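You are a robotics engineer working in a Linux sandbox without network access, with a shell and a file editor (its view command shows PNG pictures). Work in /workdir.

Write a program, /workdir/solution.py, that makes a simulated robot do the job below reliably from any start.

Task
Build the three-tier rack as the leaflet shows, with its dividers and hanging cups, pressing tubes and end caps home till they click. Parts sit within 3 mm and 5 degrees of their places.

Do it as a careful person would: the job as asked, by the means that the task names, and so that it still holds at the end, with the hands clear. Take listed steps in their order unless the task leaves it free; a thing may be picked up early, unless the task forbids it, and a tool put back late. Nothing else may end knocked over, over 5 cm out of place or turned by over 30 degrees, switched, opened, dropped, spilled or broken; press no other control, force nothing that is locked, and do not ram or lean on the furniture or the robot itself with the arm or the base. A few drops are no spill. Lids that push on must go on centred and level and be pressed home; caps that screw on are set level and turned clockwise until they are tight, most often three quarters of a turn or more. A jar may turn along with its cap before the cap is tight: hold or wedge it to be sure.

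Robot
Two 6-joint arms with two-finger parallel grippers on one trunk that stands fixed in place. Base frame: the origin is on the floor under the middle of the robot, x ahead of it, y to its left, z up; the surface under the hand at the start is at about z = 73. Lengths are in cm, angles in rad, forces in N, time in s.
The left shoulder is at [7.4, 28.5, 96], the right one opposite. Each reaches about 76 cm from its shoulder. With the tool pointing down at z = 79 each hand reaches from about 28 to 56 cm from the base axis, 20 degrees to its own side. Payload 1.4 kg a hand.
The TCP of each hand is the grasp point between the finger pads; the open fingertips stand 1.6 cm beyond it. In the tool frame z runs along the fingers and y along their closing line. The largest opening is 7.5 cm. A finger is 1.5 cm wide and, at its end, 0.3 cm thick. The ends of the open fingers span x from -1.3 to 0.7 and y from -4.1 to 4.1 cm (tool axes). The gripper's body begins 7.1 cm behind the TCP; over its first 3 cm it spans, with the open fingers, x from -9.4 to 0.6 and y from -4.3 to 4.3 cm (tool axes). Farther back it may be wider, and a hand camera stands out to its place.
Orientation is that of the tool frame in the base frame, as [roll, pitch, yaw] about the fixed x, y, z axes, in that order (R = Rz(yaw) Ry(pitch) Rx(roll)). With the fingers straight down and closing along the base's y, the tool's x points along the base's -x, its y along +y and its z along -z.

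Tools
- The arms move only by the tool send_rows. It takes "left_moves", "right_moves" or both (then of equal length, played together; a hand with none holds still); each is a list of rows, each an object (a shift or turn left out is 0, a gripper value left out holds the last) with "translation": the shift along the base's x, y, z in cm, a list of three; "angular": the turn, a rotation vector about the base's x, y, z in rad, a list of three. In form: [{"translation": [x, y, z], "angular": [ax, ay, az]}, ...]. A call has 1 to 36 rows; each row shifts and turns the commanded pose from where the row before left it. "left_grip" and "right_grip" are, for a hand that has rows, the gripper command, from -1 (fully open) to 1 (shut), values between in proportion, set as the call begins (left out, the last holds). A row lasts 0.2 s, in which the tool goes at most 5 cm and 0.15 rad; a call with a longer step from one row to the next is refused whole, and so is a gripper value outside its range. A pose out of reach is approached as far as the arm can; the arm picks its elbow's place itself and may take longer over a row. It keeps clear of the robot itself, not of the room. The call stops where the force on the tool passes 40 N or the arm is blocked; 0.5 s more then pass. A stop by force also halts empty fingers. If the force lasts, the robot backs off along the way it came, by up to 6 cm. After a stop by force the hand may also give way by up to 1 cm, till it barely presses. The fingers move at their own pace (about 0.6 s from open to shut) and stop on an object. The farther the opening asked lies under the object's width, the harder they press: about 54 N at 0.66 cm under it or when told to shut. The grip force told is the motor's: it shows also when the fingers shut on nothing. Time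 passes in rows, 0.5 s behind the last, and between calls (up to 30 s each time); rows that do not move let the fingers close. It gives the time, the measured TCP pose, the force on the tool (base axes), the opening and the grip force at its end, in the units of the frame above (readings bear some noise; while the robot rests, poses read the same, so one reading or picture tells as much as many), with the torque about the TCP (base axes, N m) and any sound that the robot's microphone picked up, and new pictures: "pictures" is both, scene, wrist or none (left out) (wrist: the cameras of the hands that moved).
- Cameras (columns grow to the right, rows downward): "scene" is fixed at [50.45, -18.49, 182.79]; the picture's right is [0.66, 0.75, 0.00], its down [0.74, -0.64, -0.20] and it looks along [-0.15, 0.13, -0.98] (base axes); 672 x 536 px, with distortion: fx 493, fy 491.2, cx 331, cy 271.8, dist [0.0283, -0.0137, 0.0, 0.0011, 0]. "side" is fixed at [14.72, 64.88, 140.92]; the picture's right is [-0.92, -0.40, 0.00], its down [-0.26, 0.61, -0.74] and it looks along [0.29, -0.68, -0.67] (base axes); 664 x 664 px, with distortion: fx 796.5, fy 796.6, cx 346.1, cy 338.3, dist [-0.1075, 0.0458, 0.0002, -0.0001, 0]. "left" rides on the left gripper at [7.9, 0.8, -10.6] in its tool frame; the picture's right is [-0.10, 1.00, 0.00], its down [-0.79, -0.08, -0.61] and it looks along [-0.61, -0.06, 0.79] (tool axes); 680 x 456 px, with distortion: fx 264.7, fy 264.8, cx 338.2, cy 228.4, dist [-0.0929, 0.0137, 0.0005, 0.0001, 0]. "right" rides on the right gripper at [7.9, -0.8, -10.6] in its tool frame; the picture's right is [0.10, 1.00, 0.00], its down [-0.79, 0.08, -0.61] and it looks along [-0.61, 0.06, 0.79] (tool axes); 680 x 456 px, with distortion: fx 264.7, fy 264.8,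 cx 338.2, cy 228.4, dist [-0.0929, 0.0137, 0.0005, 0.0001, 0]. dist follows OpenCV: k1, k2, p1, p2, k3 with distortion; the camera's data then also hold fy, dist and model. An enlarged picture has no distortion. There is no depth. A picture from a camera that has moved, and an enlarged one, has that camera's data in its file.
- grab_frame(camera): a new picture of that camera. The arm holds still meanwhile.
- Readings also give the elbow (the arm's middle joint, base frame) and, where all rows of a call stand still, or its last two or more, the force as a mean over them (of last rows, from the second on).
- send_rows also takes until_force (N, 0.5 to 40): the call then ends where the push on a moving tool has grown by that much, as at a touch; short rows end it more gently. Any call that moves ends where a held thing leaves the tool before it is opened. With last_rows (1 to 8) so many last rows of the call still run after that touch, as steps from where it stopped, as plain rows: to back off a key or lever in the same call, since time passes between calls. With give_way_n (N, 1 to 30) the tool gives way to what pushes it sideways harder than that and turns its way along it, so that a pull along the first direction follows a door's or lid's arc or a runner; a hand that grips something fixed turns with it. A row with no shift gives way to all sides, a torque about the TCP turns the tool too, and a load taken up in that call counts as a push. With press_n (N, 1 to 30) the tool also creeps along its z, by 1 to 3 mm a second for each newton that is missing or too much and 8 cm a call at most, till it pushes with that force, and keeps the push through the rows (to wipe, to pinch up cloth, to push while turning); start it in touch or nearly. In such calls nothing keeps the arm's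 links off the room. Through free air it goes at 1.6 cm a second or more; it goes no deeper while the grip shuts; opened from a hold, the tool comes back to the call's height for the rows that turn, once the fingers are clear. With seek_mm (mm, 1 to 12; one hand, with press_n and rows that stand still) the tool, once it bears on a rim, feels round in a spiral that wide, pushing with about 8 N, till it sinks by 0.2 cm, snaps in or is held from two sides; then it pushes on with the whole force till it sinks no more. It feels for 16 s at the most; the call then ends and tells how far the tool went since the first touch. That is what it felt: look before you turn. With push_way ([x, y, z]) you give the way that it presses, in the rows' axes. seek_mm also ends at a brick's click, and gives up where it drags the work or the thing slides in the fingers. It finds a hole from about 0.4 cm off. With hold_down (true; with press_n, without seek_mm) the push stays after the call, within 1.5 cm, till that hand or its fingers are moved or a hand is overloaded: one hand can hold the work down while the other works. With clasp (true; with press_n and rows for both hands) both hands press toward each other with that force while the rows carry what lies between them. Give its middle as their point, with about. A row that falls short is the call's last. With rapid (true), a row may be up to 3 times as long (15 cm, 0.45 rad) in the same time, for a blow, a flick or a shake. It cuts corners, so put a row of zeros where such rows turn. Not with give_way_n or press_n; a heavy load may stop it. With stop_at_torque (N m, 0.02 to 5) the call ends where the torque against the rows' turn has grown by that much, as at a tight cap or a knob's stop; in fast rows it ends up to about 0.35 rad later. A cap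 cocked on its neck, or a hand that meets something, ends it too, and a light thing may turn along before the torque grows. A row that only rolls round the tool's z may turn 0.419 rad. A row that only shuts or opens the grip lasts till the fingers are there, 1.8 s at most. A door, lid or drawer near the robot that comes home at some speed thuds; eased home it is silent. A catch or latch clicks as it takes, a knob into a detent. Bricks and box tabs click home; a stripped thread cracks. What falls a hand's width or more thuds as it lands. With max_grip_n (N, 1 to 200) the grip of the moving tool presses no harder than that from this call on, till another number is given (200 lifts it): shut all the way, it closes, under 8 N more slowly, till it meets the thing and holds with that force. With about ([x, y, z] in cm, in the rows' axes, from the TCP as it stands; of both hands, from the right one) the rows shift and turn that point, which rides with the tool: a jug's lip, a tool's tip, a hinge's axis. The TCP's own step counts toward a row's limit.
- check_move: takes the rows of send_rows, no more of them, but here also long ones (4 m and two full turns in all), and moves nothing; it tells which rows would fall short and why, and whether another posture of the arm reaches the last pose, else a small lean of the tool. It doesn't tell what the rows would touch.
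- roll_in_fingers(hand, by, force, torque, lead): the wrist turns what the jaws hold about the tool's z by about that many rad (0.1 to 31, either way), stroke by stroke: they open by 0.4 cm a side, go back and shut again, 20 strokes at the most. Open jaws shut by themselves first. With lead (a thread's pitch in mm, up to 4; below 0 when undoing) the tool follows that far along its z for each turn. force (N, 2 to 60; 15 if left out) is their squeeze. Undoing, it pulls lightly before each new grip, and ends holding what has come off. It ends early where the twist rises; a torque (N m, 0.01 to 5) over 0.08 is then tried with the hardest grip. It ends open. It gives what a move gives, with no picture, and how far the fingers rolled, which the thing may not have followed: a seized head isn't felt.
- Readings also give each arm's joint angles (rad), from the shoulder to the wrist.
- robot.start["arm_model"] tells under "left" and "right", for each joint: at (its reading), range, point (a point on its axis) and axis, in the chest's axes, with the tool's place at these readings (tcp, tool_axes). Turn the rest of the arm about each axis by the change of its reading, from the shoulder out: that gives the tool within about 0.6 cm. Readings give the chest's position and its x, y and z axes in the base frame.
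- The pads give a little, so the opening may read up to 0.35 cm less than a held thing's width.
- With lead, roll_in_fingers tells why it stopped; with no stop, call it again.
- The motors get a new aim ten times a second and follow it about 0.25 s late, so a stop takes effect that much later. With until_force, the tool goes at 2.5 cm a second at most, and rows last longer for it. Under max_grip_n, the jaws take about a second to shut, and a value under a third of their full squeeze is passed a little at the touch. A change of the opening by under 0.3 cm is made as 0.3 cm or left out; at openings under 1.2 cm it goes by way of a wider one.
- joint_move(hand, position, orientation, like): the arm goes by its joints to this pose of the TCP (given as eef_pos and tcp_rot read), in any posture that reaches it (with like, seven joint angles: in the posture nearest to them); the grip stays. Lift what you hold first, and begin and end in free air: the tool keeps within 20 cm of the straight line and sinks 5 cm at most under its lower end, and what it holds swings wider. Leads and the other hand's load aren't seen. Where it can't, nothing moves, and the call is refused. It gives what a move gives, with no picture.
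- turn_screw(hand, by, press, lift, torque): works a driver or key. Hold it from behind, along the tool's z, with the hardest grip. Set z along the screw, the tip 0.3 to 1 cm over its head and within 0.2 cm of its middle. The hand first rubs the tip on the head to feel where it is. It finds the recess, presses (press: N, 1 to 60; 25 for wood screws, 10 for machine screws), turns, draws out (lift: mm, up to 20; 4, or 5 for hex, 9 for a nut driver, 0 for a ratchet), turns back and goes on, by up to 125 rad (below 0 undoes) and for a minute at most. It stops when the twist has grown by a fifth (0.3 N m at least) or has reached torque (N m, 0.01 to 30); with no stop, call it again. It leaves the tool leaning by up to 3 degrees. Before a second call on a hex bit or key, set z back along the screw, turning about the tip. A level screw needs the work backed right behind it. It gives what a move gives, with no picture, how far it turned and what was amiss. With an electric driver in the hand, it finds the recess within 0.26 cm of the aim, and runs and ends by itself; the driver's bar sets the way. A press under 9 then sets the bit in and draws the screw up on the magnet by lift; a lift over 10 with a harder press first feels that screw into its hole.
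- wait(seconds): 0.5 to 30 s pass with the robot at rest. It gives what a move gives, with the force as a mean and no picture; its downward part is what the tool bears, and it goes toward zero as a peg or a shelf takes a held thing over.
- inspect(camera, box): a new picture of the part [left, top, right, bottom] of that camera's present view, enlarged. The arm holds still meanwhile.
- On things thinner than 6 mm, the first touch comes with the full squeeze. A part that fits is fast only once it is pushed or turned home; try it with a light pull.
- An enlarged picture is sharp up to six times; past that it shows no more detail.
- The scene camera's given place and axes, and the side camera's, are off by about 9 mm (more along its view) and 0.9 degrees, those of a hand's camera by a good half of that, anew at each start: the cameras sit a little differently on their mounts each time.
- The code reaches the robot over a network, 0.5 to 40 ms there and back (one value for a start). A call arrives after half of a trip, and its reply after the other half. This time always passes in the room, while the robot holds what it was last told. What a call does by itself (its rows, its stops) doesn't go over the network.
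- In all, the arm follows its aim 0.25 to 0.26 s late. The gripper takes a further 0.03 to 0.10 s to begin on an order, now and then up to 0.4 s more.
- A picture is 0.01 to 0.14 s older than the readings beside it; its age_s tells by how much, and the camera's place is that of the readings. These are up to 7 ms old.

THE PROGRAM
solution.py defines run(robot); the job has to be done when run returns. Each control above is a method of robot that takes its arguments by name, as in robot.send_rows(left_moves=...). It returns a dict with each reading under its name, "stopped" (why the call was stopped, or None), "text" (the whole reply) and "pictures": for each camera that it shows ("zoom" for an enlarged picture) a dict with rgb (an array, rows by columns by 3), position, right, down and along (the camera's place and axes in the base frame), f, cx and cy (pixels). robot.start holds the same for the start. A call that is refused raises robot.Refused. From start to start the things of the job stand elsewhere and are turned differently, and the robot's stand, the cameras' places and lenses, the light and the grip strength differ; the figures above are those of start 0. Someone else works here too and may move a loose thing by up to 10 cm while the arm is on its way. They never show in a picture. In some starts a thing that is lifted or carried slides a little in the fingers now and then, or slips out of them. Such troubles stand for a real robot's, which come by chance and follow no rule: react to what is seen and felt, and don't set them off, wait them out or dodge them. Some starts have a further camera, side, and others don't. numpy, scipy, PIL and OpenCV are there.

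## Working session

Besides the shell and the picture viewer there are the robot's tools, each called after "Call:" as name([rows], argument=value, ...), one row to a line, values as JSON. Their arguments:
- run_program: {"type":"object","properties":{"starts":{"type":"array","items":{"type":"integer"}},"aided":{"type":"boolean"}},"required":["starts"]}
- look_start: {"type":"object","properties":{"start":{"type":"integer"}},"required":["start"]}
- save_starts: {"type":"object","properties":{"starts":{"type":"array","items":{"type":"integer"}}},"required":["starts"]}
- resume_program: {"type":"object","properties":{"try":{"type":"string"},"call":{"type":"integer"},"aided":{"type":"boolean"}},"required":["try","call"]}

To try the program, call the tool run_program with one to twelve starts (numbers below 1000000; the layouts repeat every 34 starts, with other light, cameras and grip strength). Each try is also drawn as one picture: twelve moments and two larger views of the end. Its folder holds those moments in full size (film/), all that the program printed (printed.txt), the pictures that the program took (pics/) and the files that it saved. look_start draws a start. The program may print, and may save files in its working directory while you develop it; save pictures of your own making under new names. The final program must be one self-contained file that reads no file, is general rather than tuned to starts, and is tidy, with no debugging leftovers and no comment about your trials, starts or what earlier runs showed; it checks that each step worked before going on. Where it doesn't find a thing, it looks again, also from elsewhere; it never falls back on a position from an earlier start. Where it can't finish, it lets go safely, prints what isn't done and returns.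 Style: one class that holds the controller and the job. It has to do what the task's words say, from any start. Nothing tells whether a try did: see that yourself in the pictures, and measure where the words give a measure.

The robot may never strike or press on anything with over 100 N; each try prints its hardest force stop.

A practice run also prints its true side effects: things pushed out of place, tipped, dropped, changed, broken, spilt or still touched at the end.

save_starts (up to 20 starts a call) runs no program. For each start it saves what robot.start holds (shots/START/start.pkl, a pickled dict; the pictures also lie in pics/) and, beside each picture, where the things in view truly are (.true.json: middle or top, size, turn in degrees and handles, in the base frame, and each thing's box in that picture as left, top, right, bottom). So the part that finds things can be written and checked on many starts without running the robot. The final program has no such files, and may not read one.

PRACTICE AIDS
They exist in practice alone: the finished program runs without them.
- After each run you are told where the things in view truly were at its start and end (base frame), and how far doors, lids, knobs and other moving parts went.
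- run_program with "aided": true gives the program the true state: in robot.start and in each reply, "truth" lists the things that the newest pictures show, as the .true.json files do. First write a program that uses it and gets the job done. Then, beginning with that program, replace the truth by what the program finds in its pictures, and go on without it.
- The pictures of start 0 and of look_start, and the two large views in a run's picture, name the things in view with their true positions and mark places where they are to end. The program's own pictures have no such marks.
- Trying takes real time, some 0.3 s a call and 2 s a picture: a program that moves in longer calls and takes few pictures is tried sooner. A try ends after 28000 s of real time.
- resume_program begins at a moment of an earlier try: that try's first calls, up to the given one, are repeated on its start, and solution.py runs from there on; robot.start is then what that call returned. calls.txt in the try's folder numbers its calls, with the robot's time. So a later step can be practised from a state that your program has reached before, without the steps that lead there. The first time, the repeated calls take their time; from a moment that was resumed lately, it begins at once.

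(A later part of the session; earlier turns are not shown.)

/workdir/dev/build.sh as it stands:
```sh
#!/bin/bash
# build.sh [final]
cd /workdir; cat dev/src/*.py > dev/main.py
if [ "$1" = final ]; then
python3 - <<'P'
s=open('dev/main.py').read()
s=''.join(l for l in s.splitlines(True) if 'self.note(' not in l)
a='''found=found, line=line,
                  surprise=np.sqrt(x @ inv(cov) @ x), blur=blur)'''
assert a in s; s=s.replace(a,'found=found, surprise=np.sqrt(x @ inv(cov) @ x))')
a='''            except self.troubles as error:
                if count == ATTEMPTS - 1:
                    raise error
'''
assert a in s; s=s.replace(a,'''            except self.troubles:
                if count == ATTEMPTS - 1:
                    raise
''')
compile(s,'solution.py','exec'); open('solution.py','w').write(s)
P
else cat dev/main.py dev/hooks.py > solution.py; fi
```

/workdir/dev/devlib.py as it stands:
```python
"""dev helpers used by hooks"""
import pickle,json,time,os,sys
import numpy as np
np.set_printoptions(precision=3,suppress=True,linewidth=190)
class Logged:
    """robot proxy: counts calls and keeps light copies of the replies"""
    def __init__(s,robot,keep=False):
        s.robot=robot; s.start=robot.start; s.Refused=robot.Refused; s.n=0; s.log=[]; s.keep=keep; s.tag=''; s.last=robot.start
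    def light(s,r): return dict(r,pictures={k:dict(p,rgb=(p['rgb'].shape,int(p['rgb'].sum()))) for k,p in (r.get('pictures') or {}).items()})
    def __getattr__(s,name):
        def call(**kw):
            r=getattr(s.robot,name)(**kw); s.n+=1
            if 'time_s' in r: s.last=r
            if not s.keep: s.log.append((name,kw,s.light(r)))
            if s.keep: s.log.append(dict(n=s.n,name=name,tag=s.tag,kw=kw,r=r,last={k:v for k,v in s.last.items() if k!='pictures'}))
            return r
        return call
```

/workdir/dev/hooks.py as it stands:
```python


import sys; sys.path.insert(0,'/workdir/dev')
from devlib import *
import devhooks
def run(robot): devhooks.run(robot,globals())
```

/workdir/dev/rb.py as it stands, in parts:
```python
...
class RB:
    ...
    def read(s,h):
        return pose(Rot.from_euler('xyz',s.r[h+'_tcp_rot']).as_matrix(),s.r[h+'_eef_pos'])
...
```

View /tmp/ends.png

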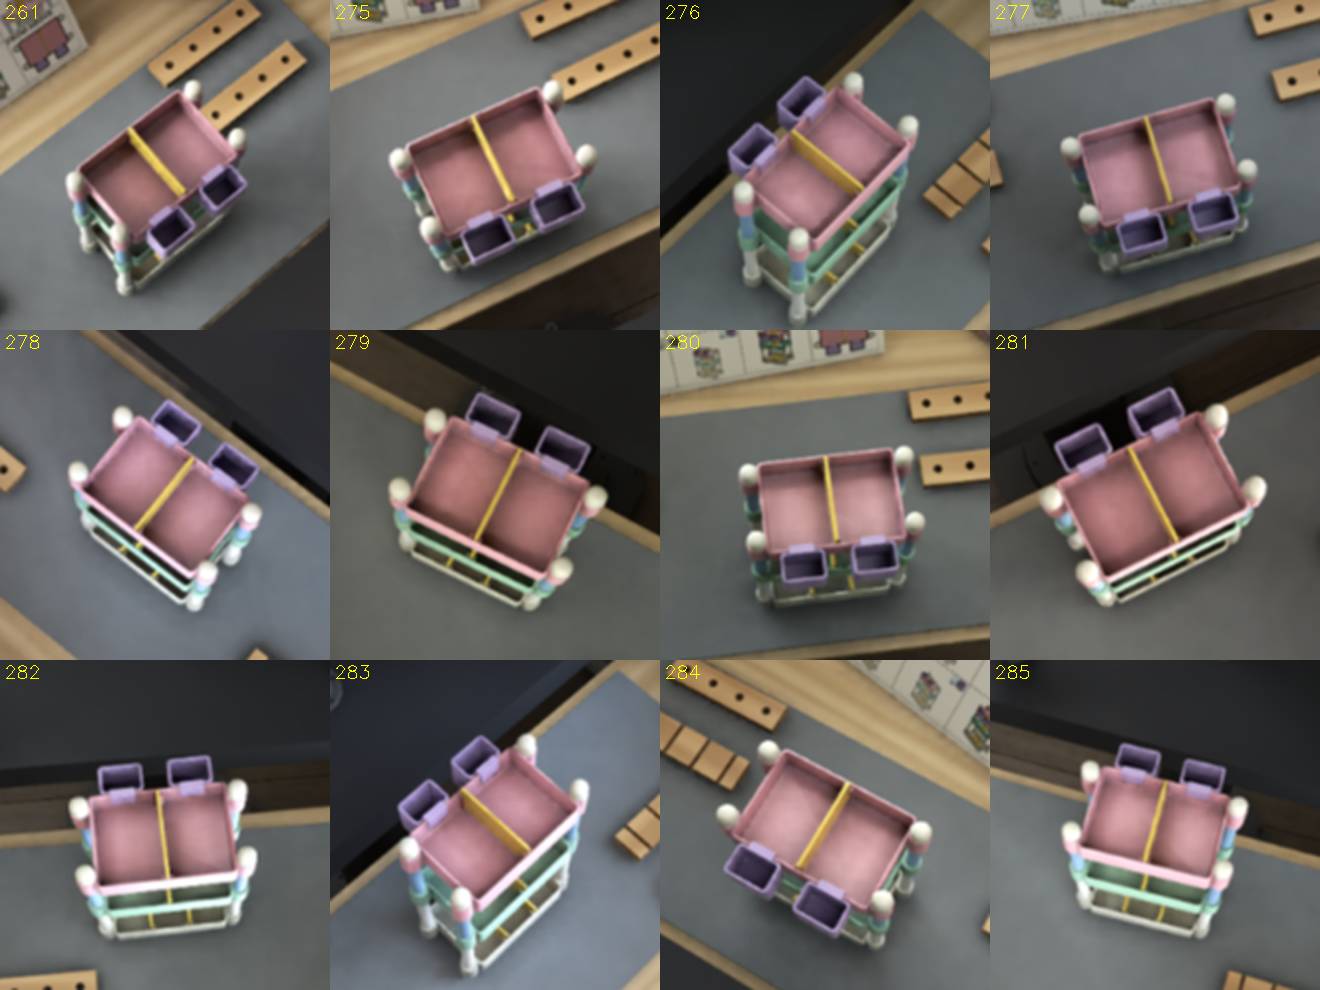

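```bash
cd /workdir; dev/build.sh final; wc solution.py; awk 'length>120' solution.py; grep -nE "note|debug|TODO|truth|open\(|pickle|import |print\(|start[ _]?[0-9]" solution.py; python3 - <<'P'
import ast,re,collections
s=open('/workdir/solution.py').read(); t=ast.parse(s)
words=collections.Counter(re.findall(r'[A-Za-z_][A-Za-z_0-9]*',s))
for n in ast.walk(t):
    if isinstance(n,(ast.FunctionDef,ast.ClassDef)) and words[n.name]<2: print('unused',n.name)
    if isinstance(n,ast.FunctionDef):
        names=[x for x in ast.walk(n) if isinstance(x,ast.Name)]
        loads={x.id for x in names if isinstance(x.ctx,ast.Load)}
        for x in {x.id for x in names if isinstance(x.ctx,ast.Store)}-loads-{'_'}: print('unused local',n.name,x)
        for a in n.args.args:
            if a.arg not in loads and a.arg!='self': print('unused arg',n.name,a.arg)
for n in t.body:
    if isinstance(n,ast.Assign):
        for x in ast.walk(n.targets[0]):
            if isinstance(x,ast.Name) and words[x.id]<2: print('unused const',x.id)
print([n.name for n in t.body if isinstance(n,ast.ClassDef)])
P
sed -n 1,75p solution.py
```

```text
 1952 12413 98002 solution.py
8:import re
9:from contextlib import suppress
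10:from functools import cache
11:from itertools import product
12:from types import SimpleNamespace
14:import cv2
15:import numpy as np
16:from numpy.linalg import inv, norm
17:from scipy.sparse.csgraph import dijkstra
18:from scipy.spatial import ConvexHull
19:from scipy.spatial.transform import Rotation
1947:            print(f"Stopped, as {error}. Not in place: {', '.join(undone)}.")
unused __init__
['RackBuilder']
"""Builds the three-tier rack with two arms.

Every part has an edge model. The models are fitted to the pictures, and a
Kalman filter joins the fits into one estimate of the parts, the cameras'
mounts and the arms' joint errors. Each part is picked up, lined up by sight,
pressed home and checked. Lengths are in cm, angles in rad, forces in N.
"""
import re
from contextlib import suppress
from functools import cache
from itertools import product
from types import SimpleNamespace

import cv2
import numpy as np
from numpy.linalg import inv, norm
from scipy.sparse.csgraph import dijkstra
from scipy.spatial import ConvexHull
from scipy.spatial.transform import Rotation

DEG = np.pi / 180
UP = np.array([0., 0., 1.])
TABLE, MAT = 73.6, (18.0, 43.0)
Record = type("Record", (SimpleNamespace,), {"__eq__": object.__eq__})


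# ---------------------------------------------------------------- poses

def unit(v):
    return v / (norm(v, axis=-1, keepdims=True) + 1e-12)


def pose(place=(0, 0, 0), turn=(0, 0, 0)):
    """The 4 x 4 matrix of a place and a rotation vector."""
    T = np.eye(4)
    T[:3, :3] = cv2.Rodrigues(np.array(turn, float))[0]
    T[:3, 3] = place
    return T


def frame(axes, place):
    """The 4 x 4 matrix of a place and three axes, made orthonormal."""
    return pose(place, Rotation.from_matrix(np.transpose(axes)).as_rotvec())


def twist(T):
    """Place and rotation vector of a pose, as six numbers."""
    return np.r_[T[:3, 3], Rotation.from_matrix(T[:3, :3]).as_rotvec()]


def gap(A, B):
    """The shift and the turn that lead from pose A to pose B."""
    return B[:3, 3] - A[:3, 3], Rotation.from_matrix(B[:3, :3] @ A[:3, :3].T).as_rotvec()


def shifted(T, by):
    return pose(by) @ T


def apply(T, points):
    return np.asarray(points) @ T[:3, :3].T + T[:3, 3]


def carried(poses, points):
    """The points as each of many poses places them."""
    return points @ poses[:, :3, :3].transpose(0, 2, 1) + poses[:, None, :3, 3]


def adjoint(T):
    R = T[:3, :3]
    return np.block([[R, np.cross(T[:3, 3], R.T).T], [np.zeros((3, 3)), R]])


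def downward(yaw, tilt):
    """Tool axes: fingers down, then leant forward by tilt, facing yaw."""
```

```bash
cd /workdir; python3 - <<'P'
import ast,tokenize,io
s=open('solution.py').read(); t=ast.parse(s)
for n in ast.walk(t):
    if isinstance(n,(ast.FunctionDef,ast.ClassDef)) and ast.get_docstring(n): print(n.name,':',' '.join(ast.get_docstring(n).split()))
for k in tokenize.generate_tokens(io.StringIO(s).readline):
    if k.type==tokenize.COMMENT: print(k.start[0],k.string.strip('#- '))
P
grep -nE "^[A-Z_, ]+ = " solution.py
```

```text
pose : The 4 x 4 matrix of a place and a rotation vector.
frame : The 4 x 4 matrix of a place and three axes, made orthonormal.
twist : Place and rotation vector of a pose, as six numbers.
gap : The shift and the turn that lead from pose A to pose B.
carried : The points as each of many poses places them.
downward : Tool axes: fingers down, then leant forward by tilt, facing yaw.
rounded : A rectangle of half sides a and b with round corners.
loft : Points on the convex edges of the skin through the rings. A row holds the point, the normals of its two faces, whether the edge is sharp, and the point at which its visibility is tested.
solid : The convex hull of points, as bounding planes and as a bounding box.
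skin : Points about a pitch apart all over the convex hull of points.
shape : Edges to be fitted, and convex bodies that hide and obstruct.
fence : A box to keep off, as a (pose, shape) pair.
walls : The floor and the four walls of an open box, as convex bodies.
turned : A round part from the (radius, height) outlines of its convex sections.
tray_shape : Its origin is the middle of the bottom; the long walls run along x.
tube_shape : Its origin is the middle of the lower shoulder.
cap_shape : Its origin is the middle of the head's underside; the dome shows no creases.
cup_shape : Its origin is the middle of the bottom; the hook is on the +y side.
finger_rings : Sections of the +y finger, from FINGER's height, two sides and thickness.
finger_edges : The fingers' outline as their own camera sees it.
hand_shape : Fingers, gripper body, wrist motors, and last the camera on its stick.
hand_skin : Points on the shut hand, and how each moves as the fingers open.
lens : A picture with its lens data; camera points map to it by project.
framed : Which camera points lie well inside the picture.
hidden : Which points, in camera axes, lie behind a (pose, solids) blocker.
outline : The edge points that show when the shape has pose T in camera axes. Each gets its normal in the picture, and the side that should be the brighter one because it faces up (0 where that is unknown).
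find_edges : Offset and contrast of the likeliest picture edge along each normal.
edge_maps : Edge strength for 16 signed and 8 unsigned directions, spread a little.
edge_score : Mean edge strength under each set of camera points.
coarse_search : The best twist out of rounds of random ones, drawn ever closer.
pixel_rates : The edge points' pixels, and their motion along the normals per twist.
fit_shape : Fits a shape's pose in camera axes, given a prior and its covariance. blockers(T) lists what may hide the shape when it has pose T. The result holds the share of edge points that were found, and what the picture says about the twist from the prior, in information form.
better : By how much a fit finds more edge points than another, both in share and in number.
tints : For each pixel, red and blue against green, and a little of the brightness.
likeness : For each pixel, the odds that it has this tint rather than another, given the mat's grey.
silhouette : The pixels that (pose, solids) things cover.
raster : A level grid of points with half sides a and b.
patches : For each pixel, how much brighter than its rim a rectangle there is at best, and at which yaw.
links : How far each of the six links has moved at joint angles q.
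arm_model : The joints and the tool of an arm, with all joints at zero.
inverse : Joint angles for tool poses T; out of reach, the elbow comes out straight.
joint_rates : The tool's twist about the base's origin per unit of each joint angle.
strain : Grows as joints near their limits or the elbow straightens; 1 or more is out of reach.
limb_shapes : Upper arm, forearm and wrist link, with all joints at zero.
clearance : How far, up to reach, each point keeps off the (pose, shape) obstacles.
grasps : (open tool's pose, shut tool's pose, width, opening, cost) for each place, which lies deep beyond the TCP. With slew the fingers come askew by so many degrees, and turn the part into line as they shut.
resting : The poses in which a body lies on the mat's origin, one for each rotation vector in degrees.
kind : A kind of part. turns are the poses in which it looks the same, and holds its grasps; the spare ones only serve to move it about. It goes into its seat through the poses of way, and clicks at less than force if that is not zero. On that way it needs a fine aim along its first tight axes. By itself it lies on the mat as the first of rests has it, and after a fall as any of them.
tray_kind : It is taken by an end wall, or by a long wall between the dividers' ribs.
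cap_kind : It is taken by its head; lying in a tight spot, also with little play, by its two ends or near its peg.
divider_kind : It has little play, so one corner goes in first and feels for the wall.
cup_kind : It is taken across its body or by a wall; after a fall, aslant so that the hand can turn it up.
holder_kind : Its edges leave out what its four parts may hide.
kit : Each kind of part with its number and its tint, in the order in which to look for them.
RackBuilder : Trouble in a step is raised as RuntimeError; the step is then tried anew.
grow : Adds six states to the filter.
node : An uncertain pose, local to a parent; its states are a twist in its own axes.
rates : A node's twist in the base frame per unit of each state.
relative : A node's pose in another's axes, and its twist there per unit of each state.
update : Takes in what is known of the twist H @ states, and trusts it no finer than floor.
doubt : A covariance from spreads along the tool's axes, or the base's about the node's middle.
attach : From now on the node rides with this parent.
put : Forgets the node's past and starts from a new pose.
follow : Takes new joint readings; the farther the arm has gone, the less its last small error holds.
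robot_shapes : The (pose, shape) pairs of an arm, with its hand last.
blockers : What may hide things from a camera, as (pose in its axes, solids).
picture : A new picture, enlarged to show the points; None if they are out of view.
fit : Fits a part to a picture, with more doubt about a loose node, without changing the estimate. A part's apparent size tells little about its distance.
widen : Weighs a poor fit against one with more doubt about a loose node; the doubt stays if that one wins.
may_lean : Whether a part may have come to lie on something, as after a fall.
refine : Updates the estimate if the part shows about where it should, and tells whether it did.
portrait : One picture of the parts.
look : Looks at the parts; tells of each whether it showed.
see_fingers : Finds how a hand's camera sits from the fingers' outline.
obstacles : What an arm has to keep off, as (pose, shape) pairs.
bulk : Points on the hand and on its load, in tool axes.
room : The clearance of an arm at each of the true joint angles q. With margin, a point loses that share of its distance from the fingertips.
route : Joint angles between which straight moves lead clear of everything to the goal, or None.
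allowed : Whether the robot itself would follow a run of joint angles.
send : Commands a run of joint angles as rows.
halt : After a move that fell short, aims the arm at where it is.
legs : Rows of joint angles through the path, easing in and out of each leg.
aim_for : The joint readings at which the tool truly has pose T.
drive : Goes round everything to the true joint angles q; tells whether there was a way.
travel : Goes to the tool pose T; an idle arm in the way makes room.
park : Takes an arm aside; tells whether it moved.
glide : Goes straight through tool poses; tells how far the tool ends from the last.
withdraw : Lifts a load clear, or opens the fingers a little and draws them back, as far as the arm can.
trim : From now on, aims beyond the goal by what the joints now fall short.
settle : Corrects the aim till the tool, or its load, is close to where pose T has it along the given axes. Tells whether it was there already.
push : Strains the soft joints so that the tool, held at pose T, exerts a force at a point.
from_above : An image's values at points of the base frame, and zero where they are out of view.
find_mat : Finds the grey mat on the wood within reach; fences off the leaflet behind it and the basket beside it.
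stretch_mat : Takes the mat to lie under all holders, as they may hide its far edge.
overview : A whole picture, with the mat's grey in it and the pixels that known things take up.
sightings : The likeliest places for a part, from patches of its colour that nothing known explains.
cover : How many more pixels of its colour than of others a part covers at pose T, and out of how many.
guesses : The poses near a spot, each turned another way, at which a resting part meets the most edges.
locate : Looks for a part near a spot, turned any way; root is what stands on the mat and carries it.
unpack : Finds which kind of part a holder carries, and in which of its places; tells whether it has any.
occupant : The part that is known to be in a seat of the base, if any.
family : A part and all that it carries.
root : What stands on the mat and carries a part.
lose : Counts a part as missing, along with what it carries.
in_sight : Whether most of a part should show to a camera.
review : Counts loose parts as missing that should show and do not; tells whether there were any. Something unknown may stand before the scene camera, so it only misses what it has found itself.
search : Looks for all missing parts with one camera; a stack of trays shows by its top one. A hand's camera also tries the places that looked likely from above.
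search_everywhere : Looks for the missing parts from above, and then with the hands' cameras.
survey : Finds the mat and the parts, and how each hand's camera sits, from views of the trays.
count_parts : Makes sure that all is found; only a cap is small enough to be left for later.
effort : How awkward each tool pose is to come to and to leave; infinite where it can't be done.
options : For each pose of a part and each hold, the least effort of an arm and the tool pose for it. Without holds, it goes through the ways of taking the part.
holds : The grasps that an arm has or can get on a part, with their effort and their present tool poses.
moves : For each goal, the best way of taking a part there with one grasp; a spare one won't do for seating.
taking : The least effort of taking a part where it is, with some more obstacles.
onward : The effort of taking a part from each spot to any of the goals; high if that needs a further stop.
spots : Random poses in which a part can rest on the mat, each with how tight it is there.
stopover : A move to a free spot on the mat from which the part can go on to the goal, or at least be set up.
watch : Takes a hand's camera to where it sees the points, clear of busy shapes and of any holder not yet found.
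shun : Gives up a move, and makes its grasp a worse choice for that part.
pick : Takes the part of a move, unless it is held already.
shift : Takes a part to another spot on the mat; one that has turned in the fingers is let go where it touches.
fetch : The best move of such a part to the goal, after turning it on the mat if need be.
seated : The tool pose at which the load is in its seat, or at a pose on its way there.
approach : Brings the load over its seat, and the other hand's camera to where it sees both.
line_up : Looks at the load and its seat from two sides, and moves till the one is over the other.
lead_in : Leads the load into its seat, aiming a little aside; tells whether it got past the rim.
press : Pushes the load down, ever harder till it clicks; tells whether it is deep in its seat.
regrip : Takes the load higher up while it stands in its seat, lest the fingers bear on the rim.
go_home : One go at setting the load into its seat; tells whether it is home.
insert : Sets the load into its seat and lets go; each further go aims farther round it, and against the drift.
shows_seated : Whether a picture shows a part where it is thought to be, and no better askew.
check : Makes sure by sight that a part sits in its seat; a cup may also be off along its wall.
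install : Brings a part of that name into a seat of the base, unless one has clicked in there.
recover : Gets the hands clear, gives up a grasp that keeps failing, and looks for what is missing.
attempt : Runs a step; after trouble it recovers and tries again, with more and more variety.
choose_site : Where on the mat's near side the rack stands free and both arms reach its top.
clear_site : Moves loose parts away that the rack would hem in, and sets up a fallen cup while there is room.
install_lying : Brings each such part that lies on the mat to the seat that is easiest for it.
merge_top : Makes one shape of the top tray, its caps and the tubes under it, which fits more surely.
check_cups : Checks both cups from above with the hands clear; one that was found off its place is hung anew.
build : The leaflet's steps in their order.
lower : Lowers the load till it touches something, and lets go.
finish : Lays down what a hand still holds, on a free spot if it can, and takes both hands aside.
27 poses
79 shapes
262 pictures
519 arms
612 the kit
738 the controller and the job
795 the estimate
875 looking
984 planning
1056 moving
1198 finding things
1442 choosing grasps and views
1568 handling
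1833 the job
21:DEG = np.pi / 180
22:UP = np.array([0., 0., 1.])
23:TABLE, MAT = 73.6, (18.0, 43.0)
35:    T = np.eye(4)
70:    R = T[:3, :3]
99:    V = np.array(rings)
100:    W = np.roll(V, -1, 1)
111:    P = A[i] + t[:, None] * (B - A)[i]
171:TRAY_HEIGHT, TRAY_FLOOR = 3.6, 0.4
172:SOCKETS = [(x * 8.975, y * 4.0) for x, y in product((1, -1), repeat=2)]
222:FINGER = [(-4.55, 1.02, -4.76, 1.72), (-1.4, 0.83, -2.73, 0.63), (0.2, 0.71, -1.72, 0.41), (1.55, 0.63, -0.49, 0.28)]
293:GAMMA = 1.8
335:    X = apply(T, edges[:, :3])
419:    X = apply(T, line.points)
440:    T = prior @ pose(x[:3], x[3:])
456:        T = T @ pose(step[:3], step[3:])
467:TINTS = {"mat": (0, 0, 0), "shade": (0, 0, -0.12), "wood": (0.23, -0.3, 0.02), "cream": (0.04, -0.08, 0.13),
471:PALE = "cream white dun"
521:JOINTS = [0, 1, 3, 4, 5, 6]
525:    S = np.zeros((4, 4))
535:        T = T @ (np.eye(4) + np.sin(angle) * S + (1 - np.cos(angle)) * S @ S)
563:    M = Rotation.from_rotvec(-yaw[..., None] * UP).as_matrix() @ move[..., :3, :3]
577:    S = [T @ S @ inv(T) for T, S in zip(links(arm.screws, q), arm.screws)]
614:HOOKS = [pose((x, 7.2, TRAY_HEIGHT - 4.62), np.pi * UP) for x in (-4, 4)]
615:ON_SIDE = [(0, 90, 0)]
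740:REACH = np.array([45, 45, 35, 25, 20, 14])
741:STIFFNESS = np.array([8000, 8000, 8000, 1000, 1000, 1000])
742:STILL = {"translation": [0, 0, 0]}
743:OPEN, BACK, LIFT = 7.5, 6.0, 4.0
744:ATTEMPTS = 7
745:RESTING = 0.2, 0.2, 0.01, 0.002, 0.002, 0.02
746:GUESSED = 0.4, 0.4, 0.02, 0.004, 0.004, 0.1
747:SHIFTED = 0.8, 0.8, 0.1, 0.005, 0.005, 0.1
748:LEANING = 0.6, 0.6, 0.8, 0.1, 0.1, 0.06
749:GRIPPED = 0.25, 0.03, 0.25, 0.008, 0.04, 0.008
750:SLIPPED = 0.5, 0.02, 0.5, 0.005, 0.1, 0.005
751:ASKEW = 0.5, 0.5, 0.5, 0.06, 0.06, 0.06
752:IN_HOLDER = 0.08, 0.08, 0.02, 0.005, 0.005, 0.005
753:SEATED = 0.02, 0.02, 0.02, 0.005, 0.005, 0.005
819:        J = self.rates(node.parent)
827:        T = self.where(node)
845:        A = adjoint(inv(T) @ axes) * spread
857:        F = np.eye(len(self.cov))
1020:        T = forward(arm, ends)
1071:        T = forward(arm, np.vstack([arm.aim, aims]))
1105:            T = forward(arm, np.linspace(a, b, 21))
1202:        X = apply(inv(self.where(view.eye)), points)
1263:            T = self.where(self.table) @ pose(turn=yaw * UP) @ rest
1264:            T = shifted(T, (spot - apply(T, part.shape.centre)) * (1, 1, 0))
1357:        X = apply(self.relative(part, eye)[0], part.skin)
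1561:            X = apply(back, points)
1591:            T = self.where(part) @ move.start @ pose((0, 0, -back))
1674:            T = self.seated(arm, base, seat, part.way[0])
1921:        T = self.where(arm)
```

```bash
cd /workdir; cp solution.py bak/final_040.py; md5sum solution.py
```

```text
8cb2429818bf4e9868c08f691d726b6f  solution.py
```

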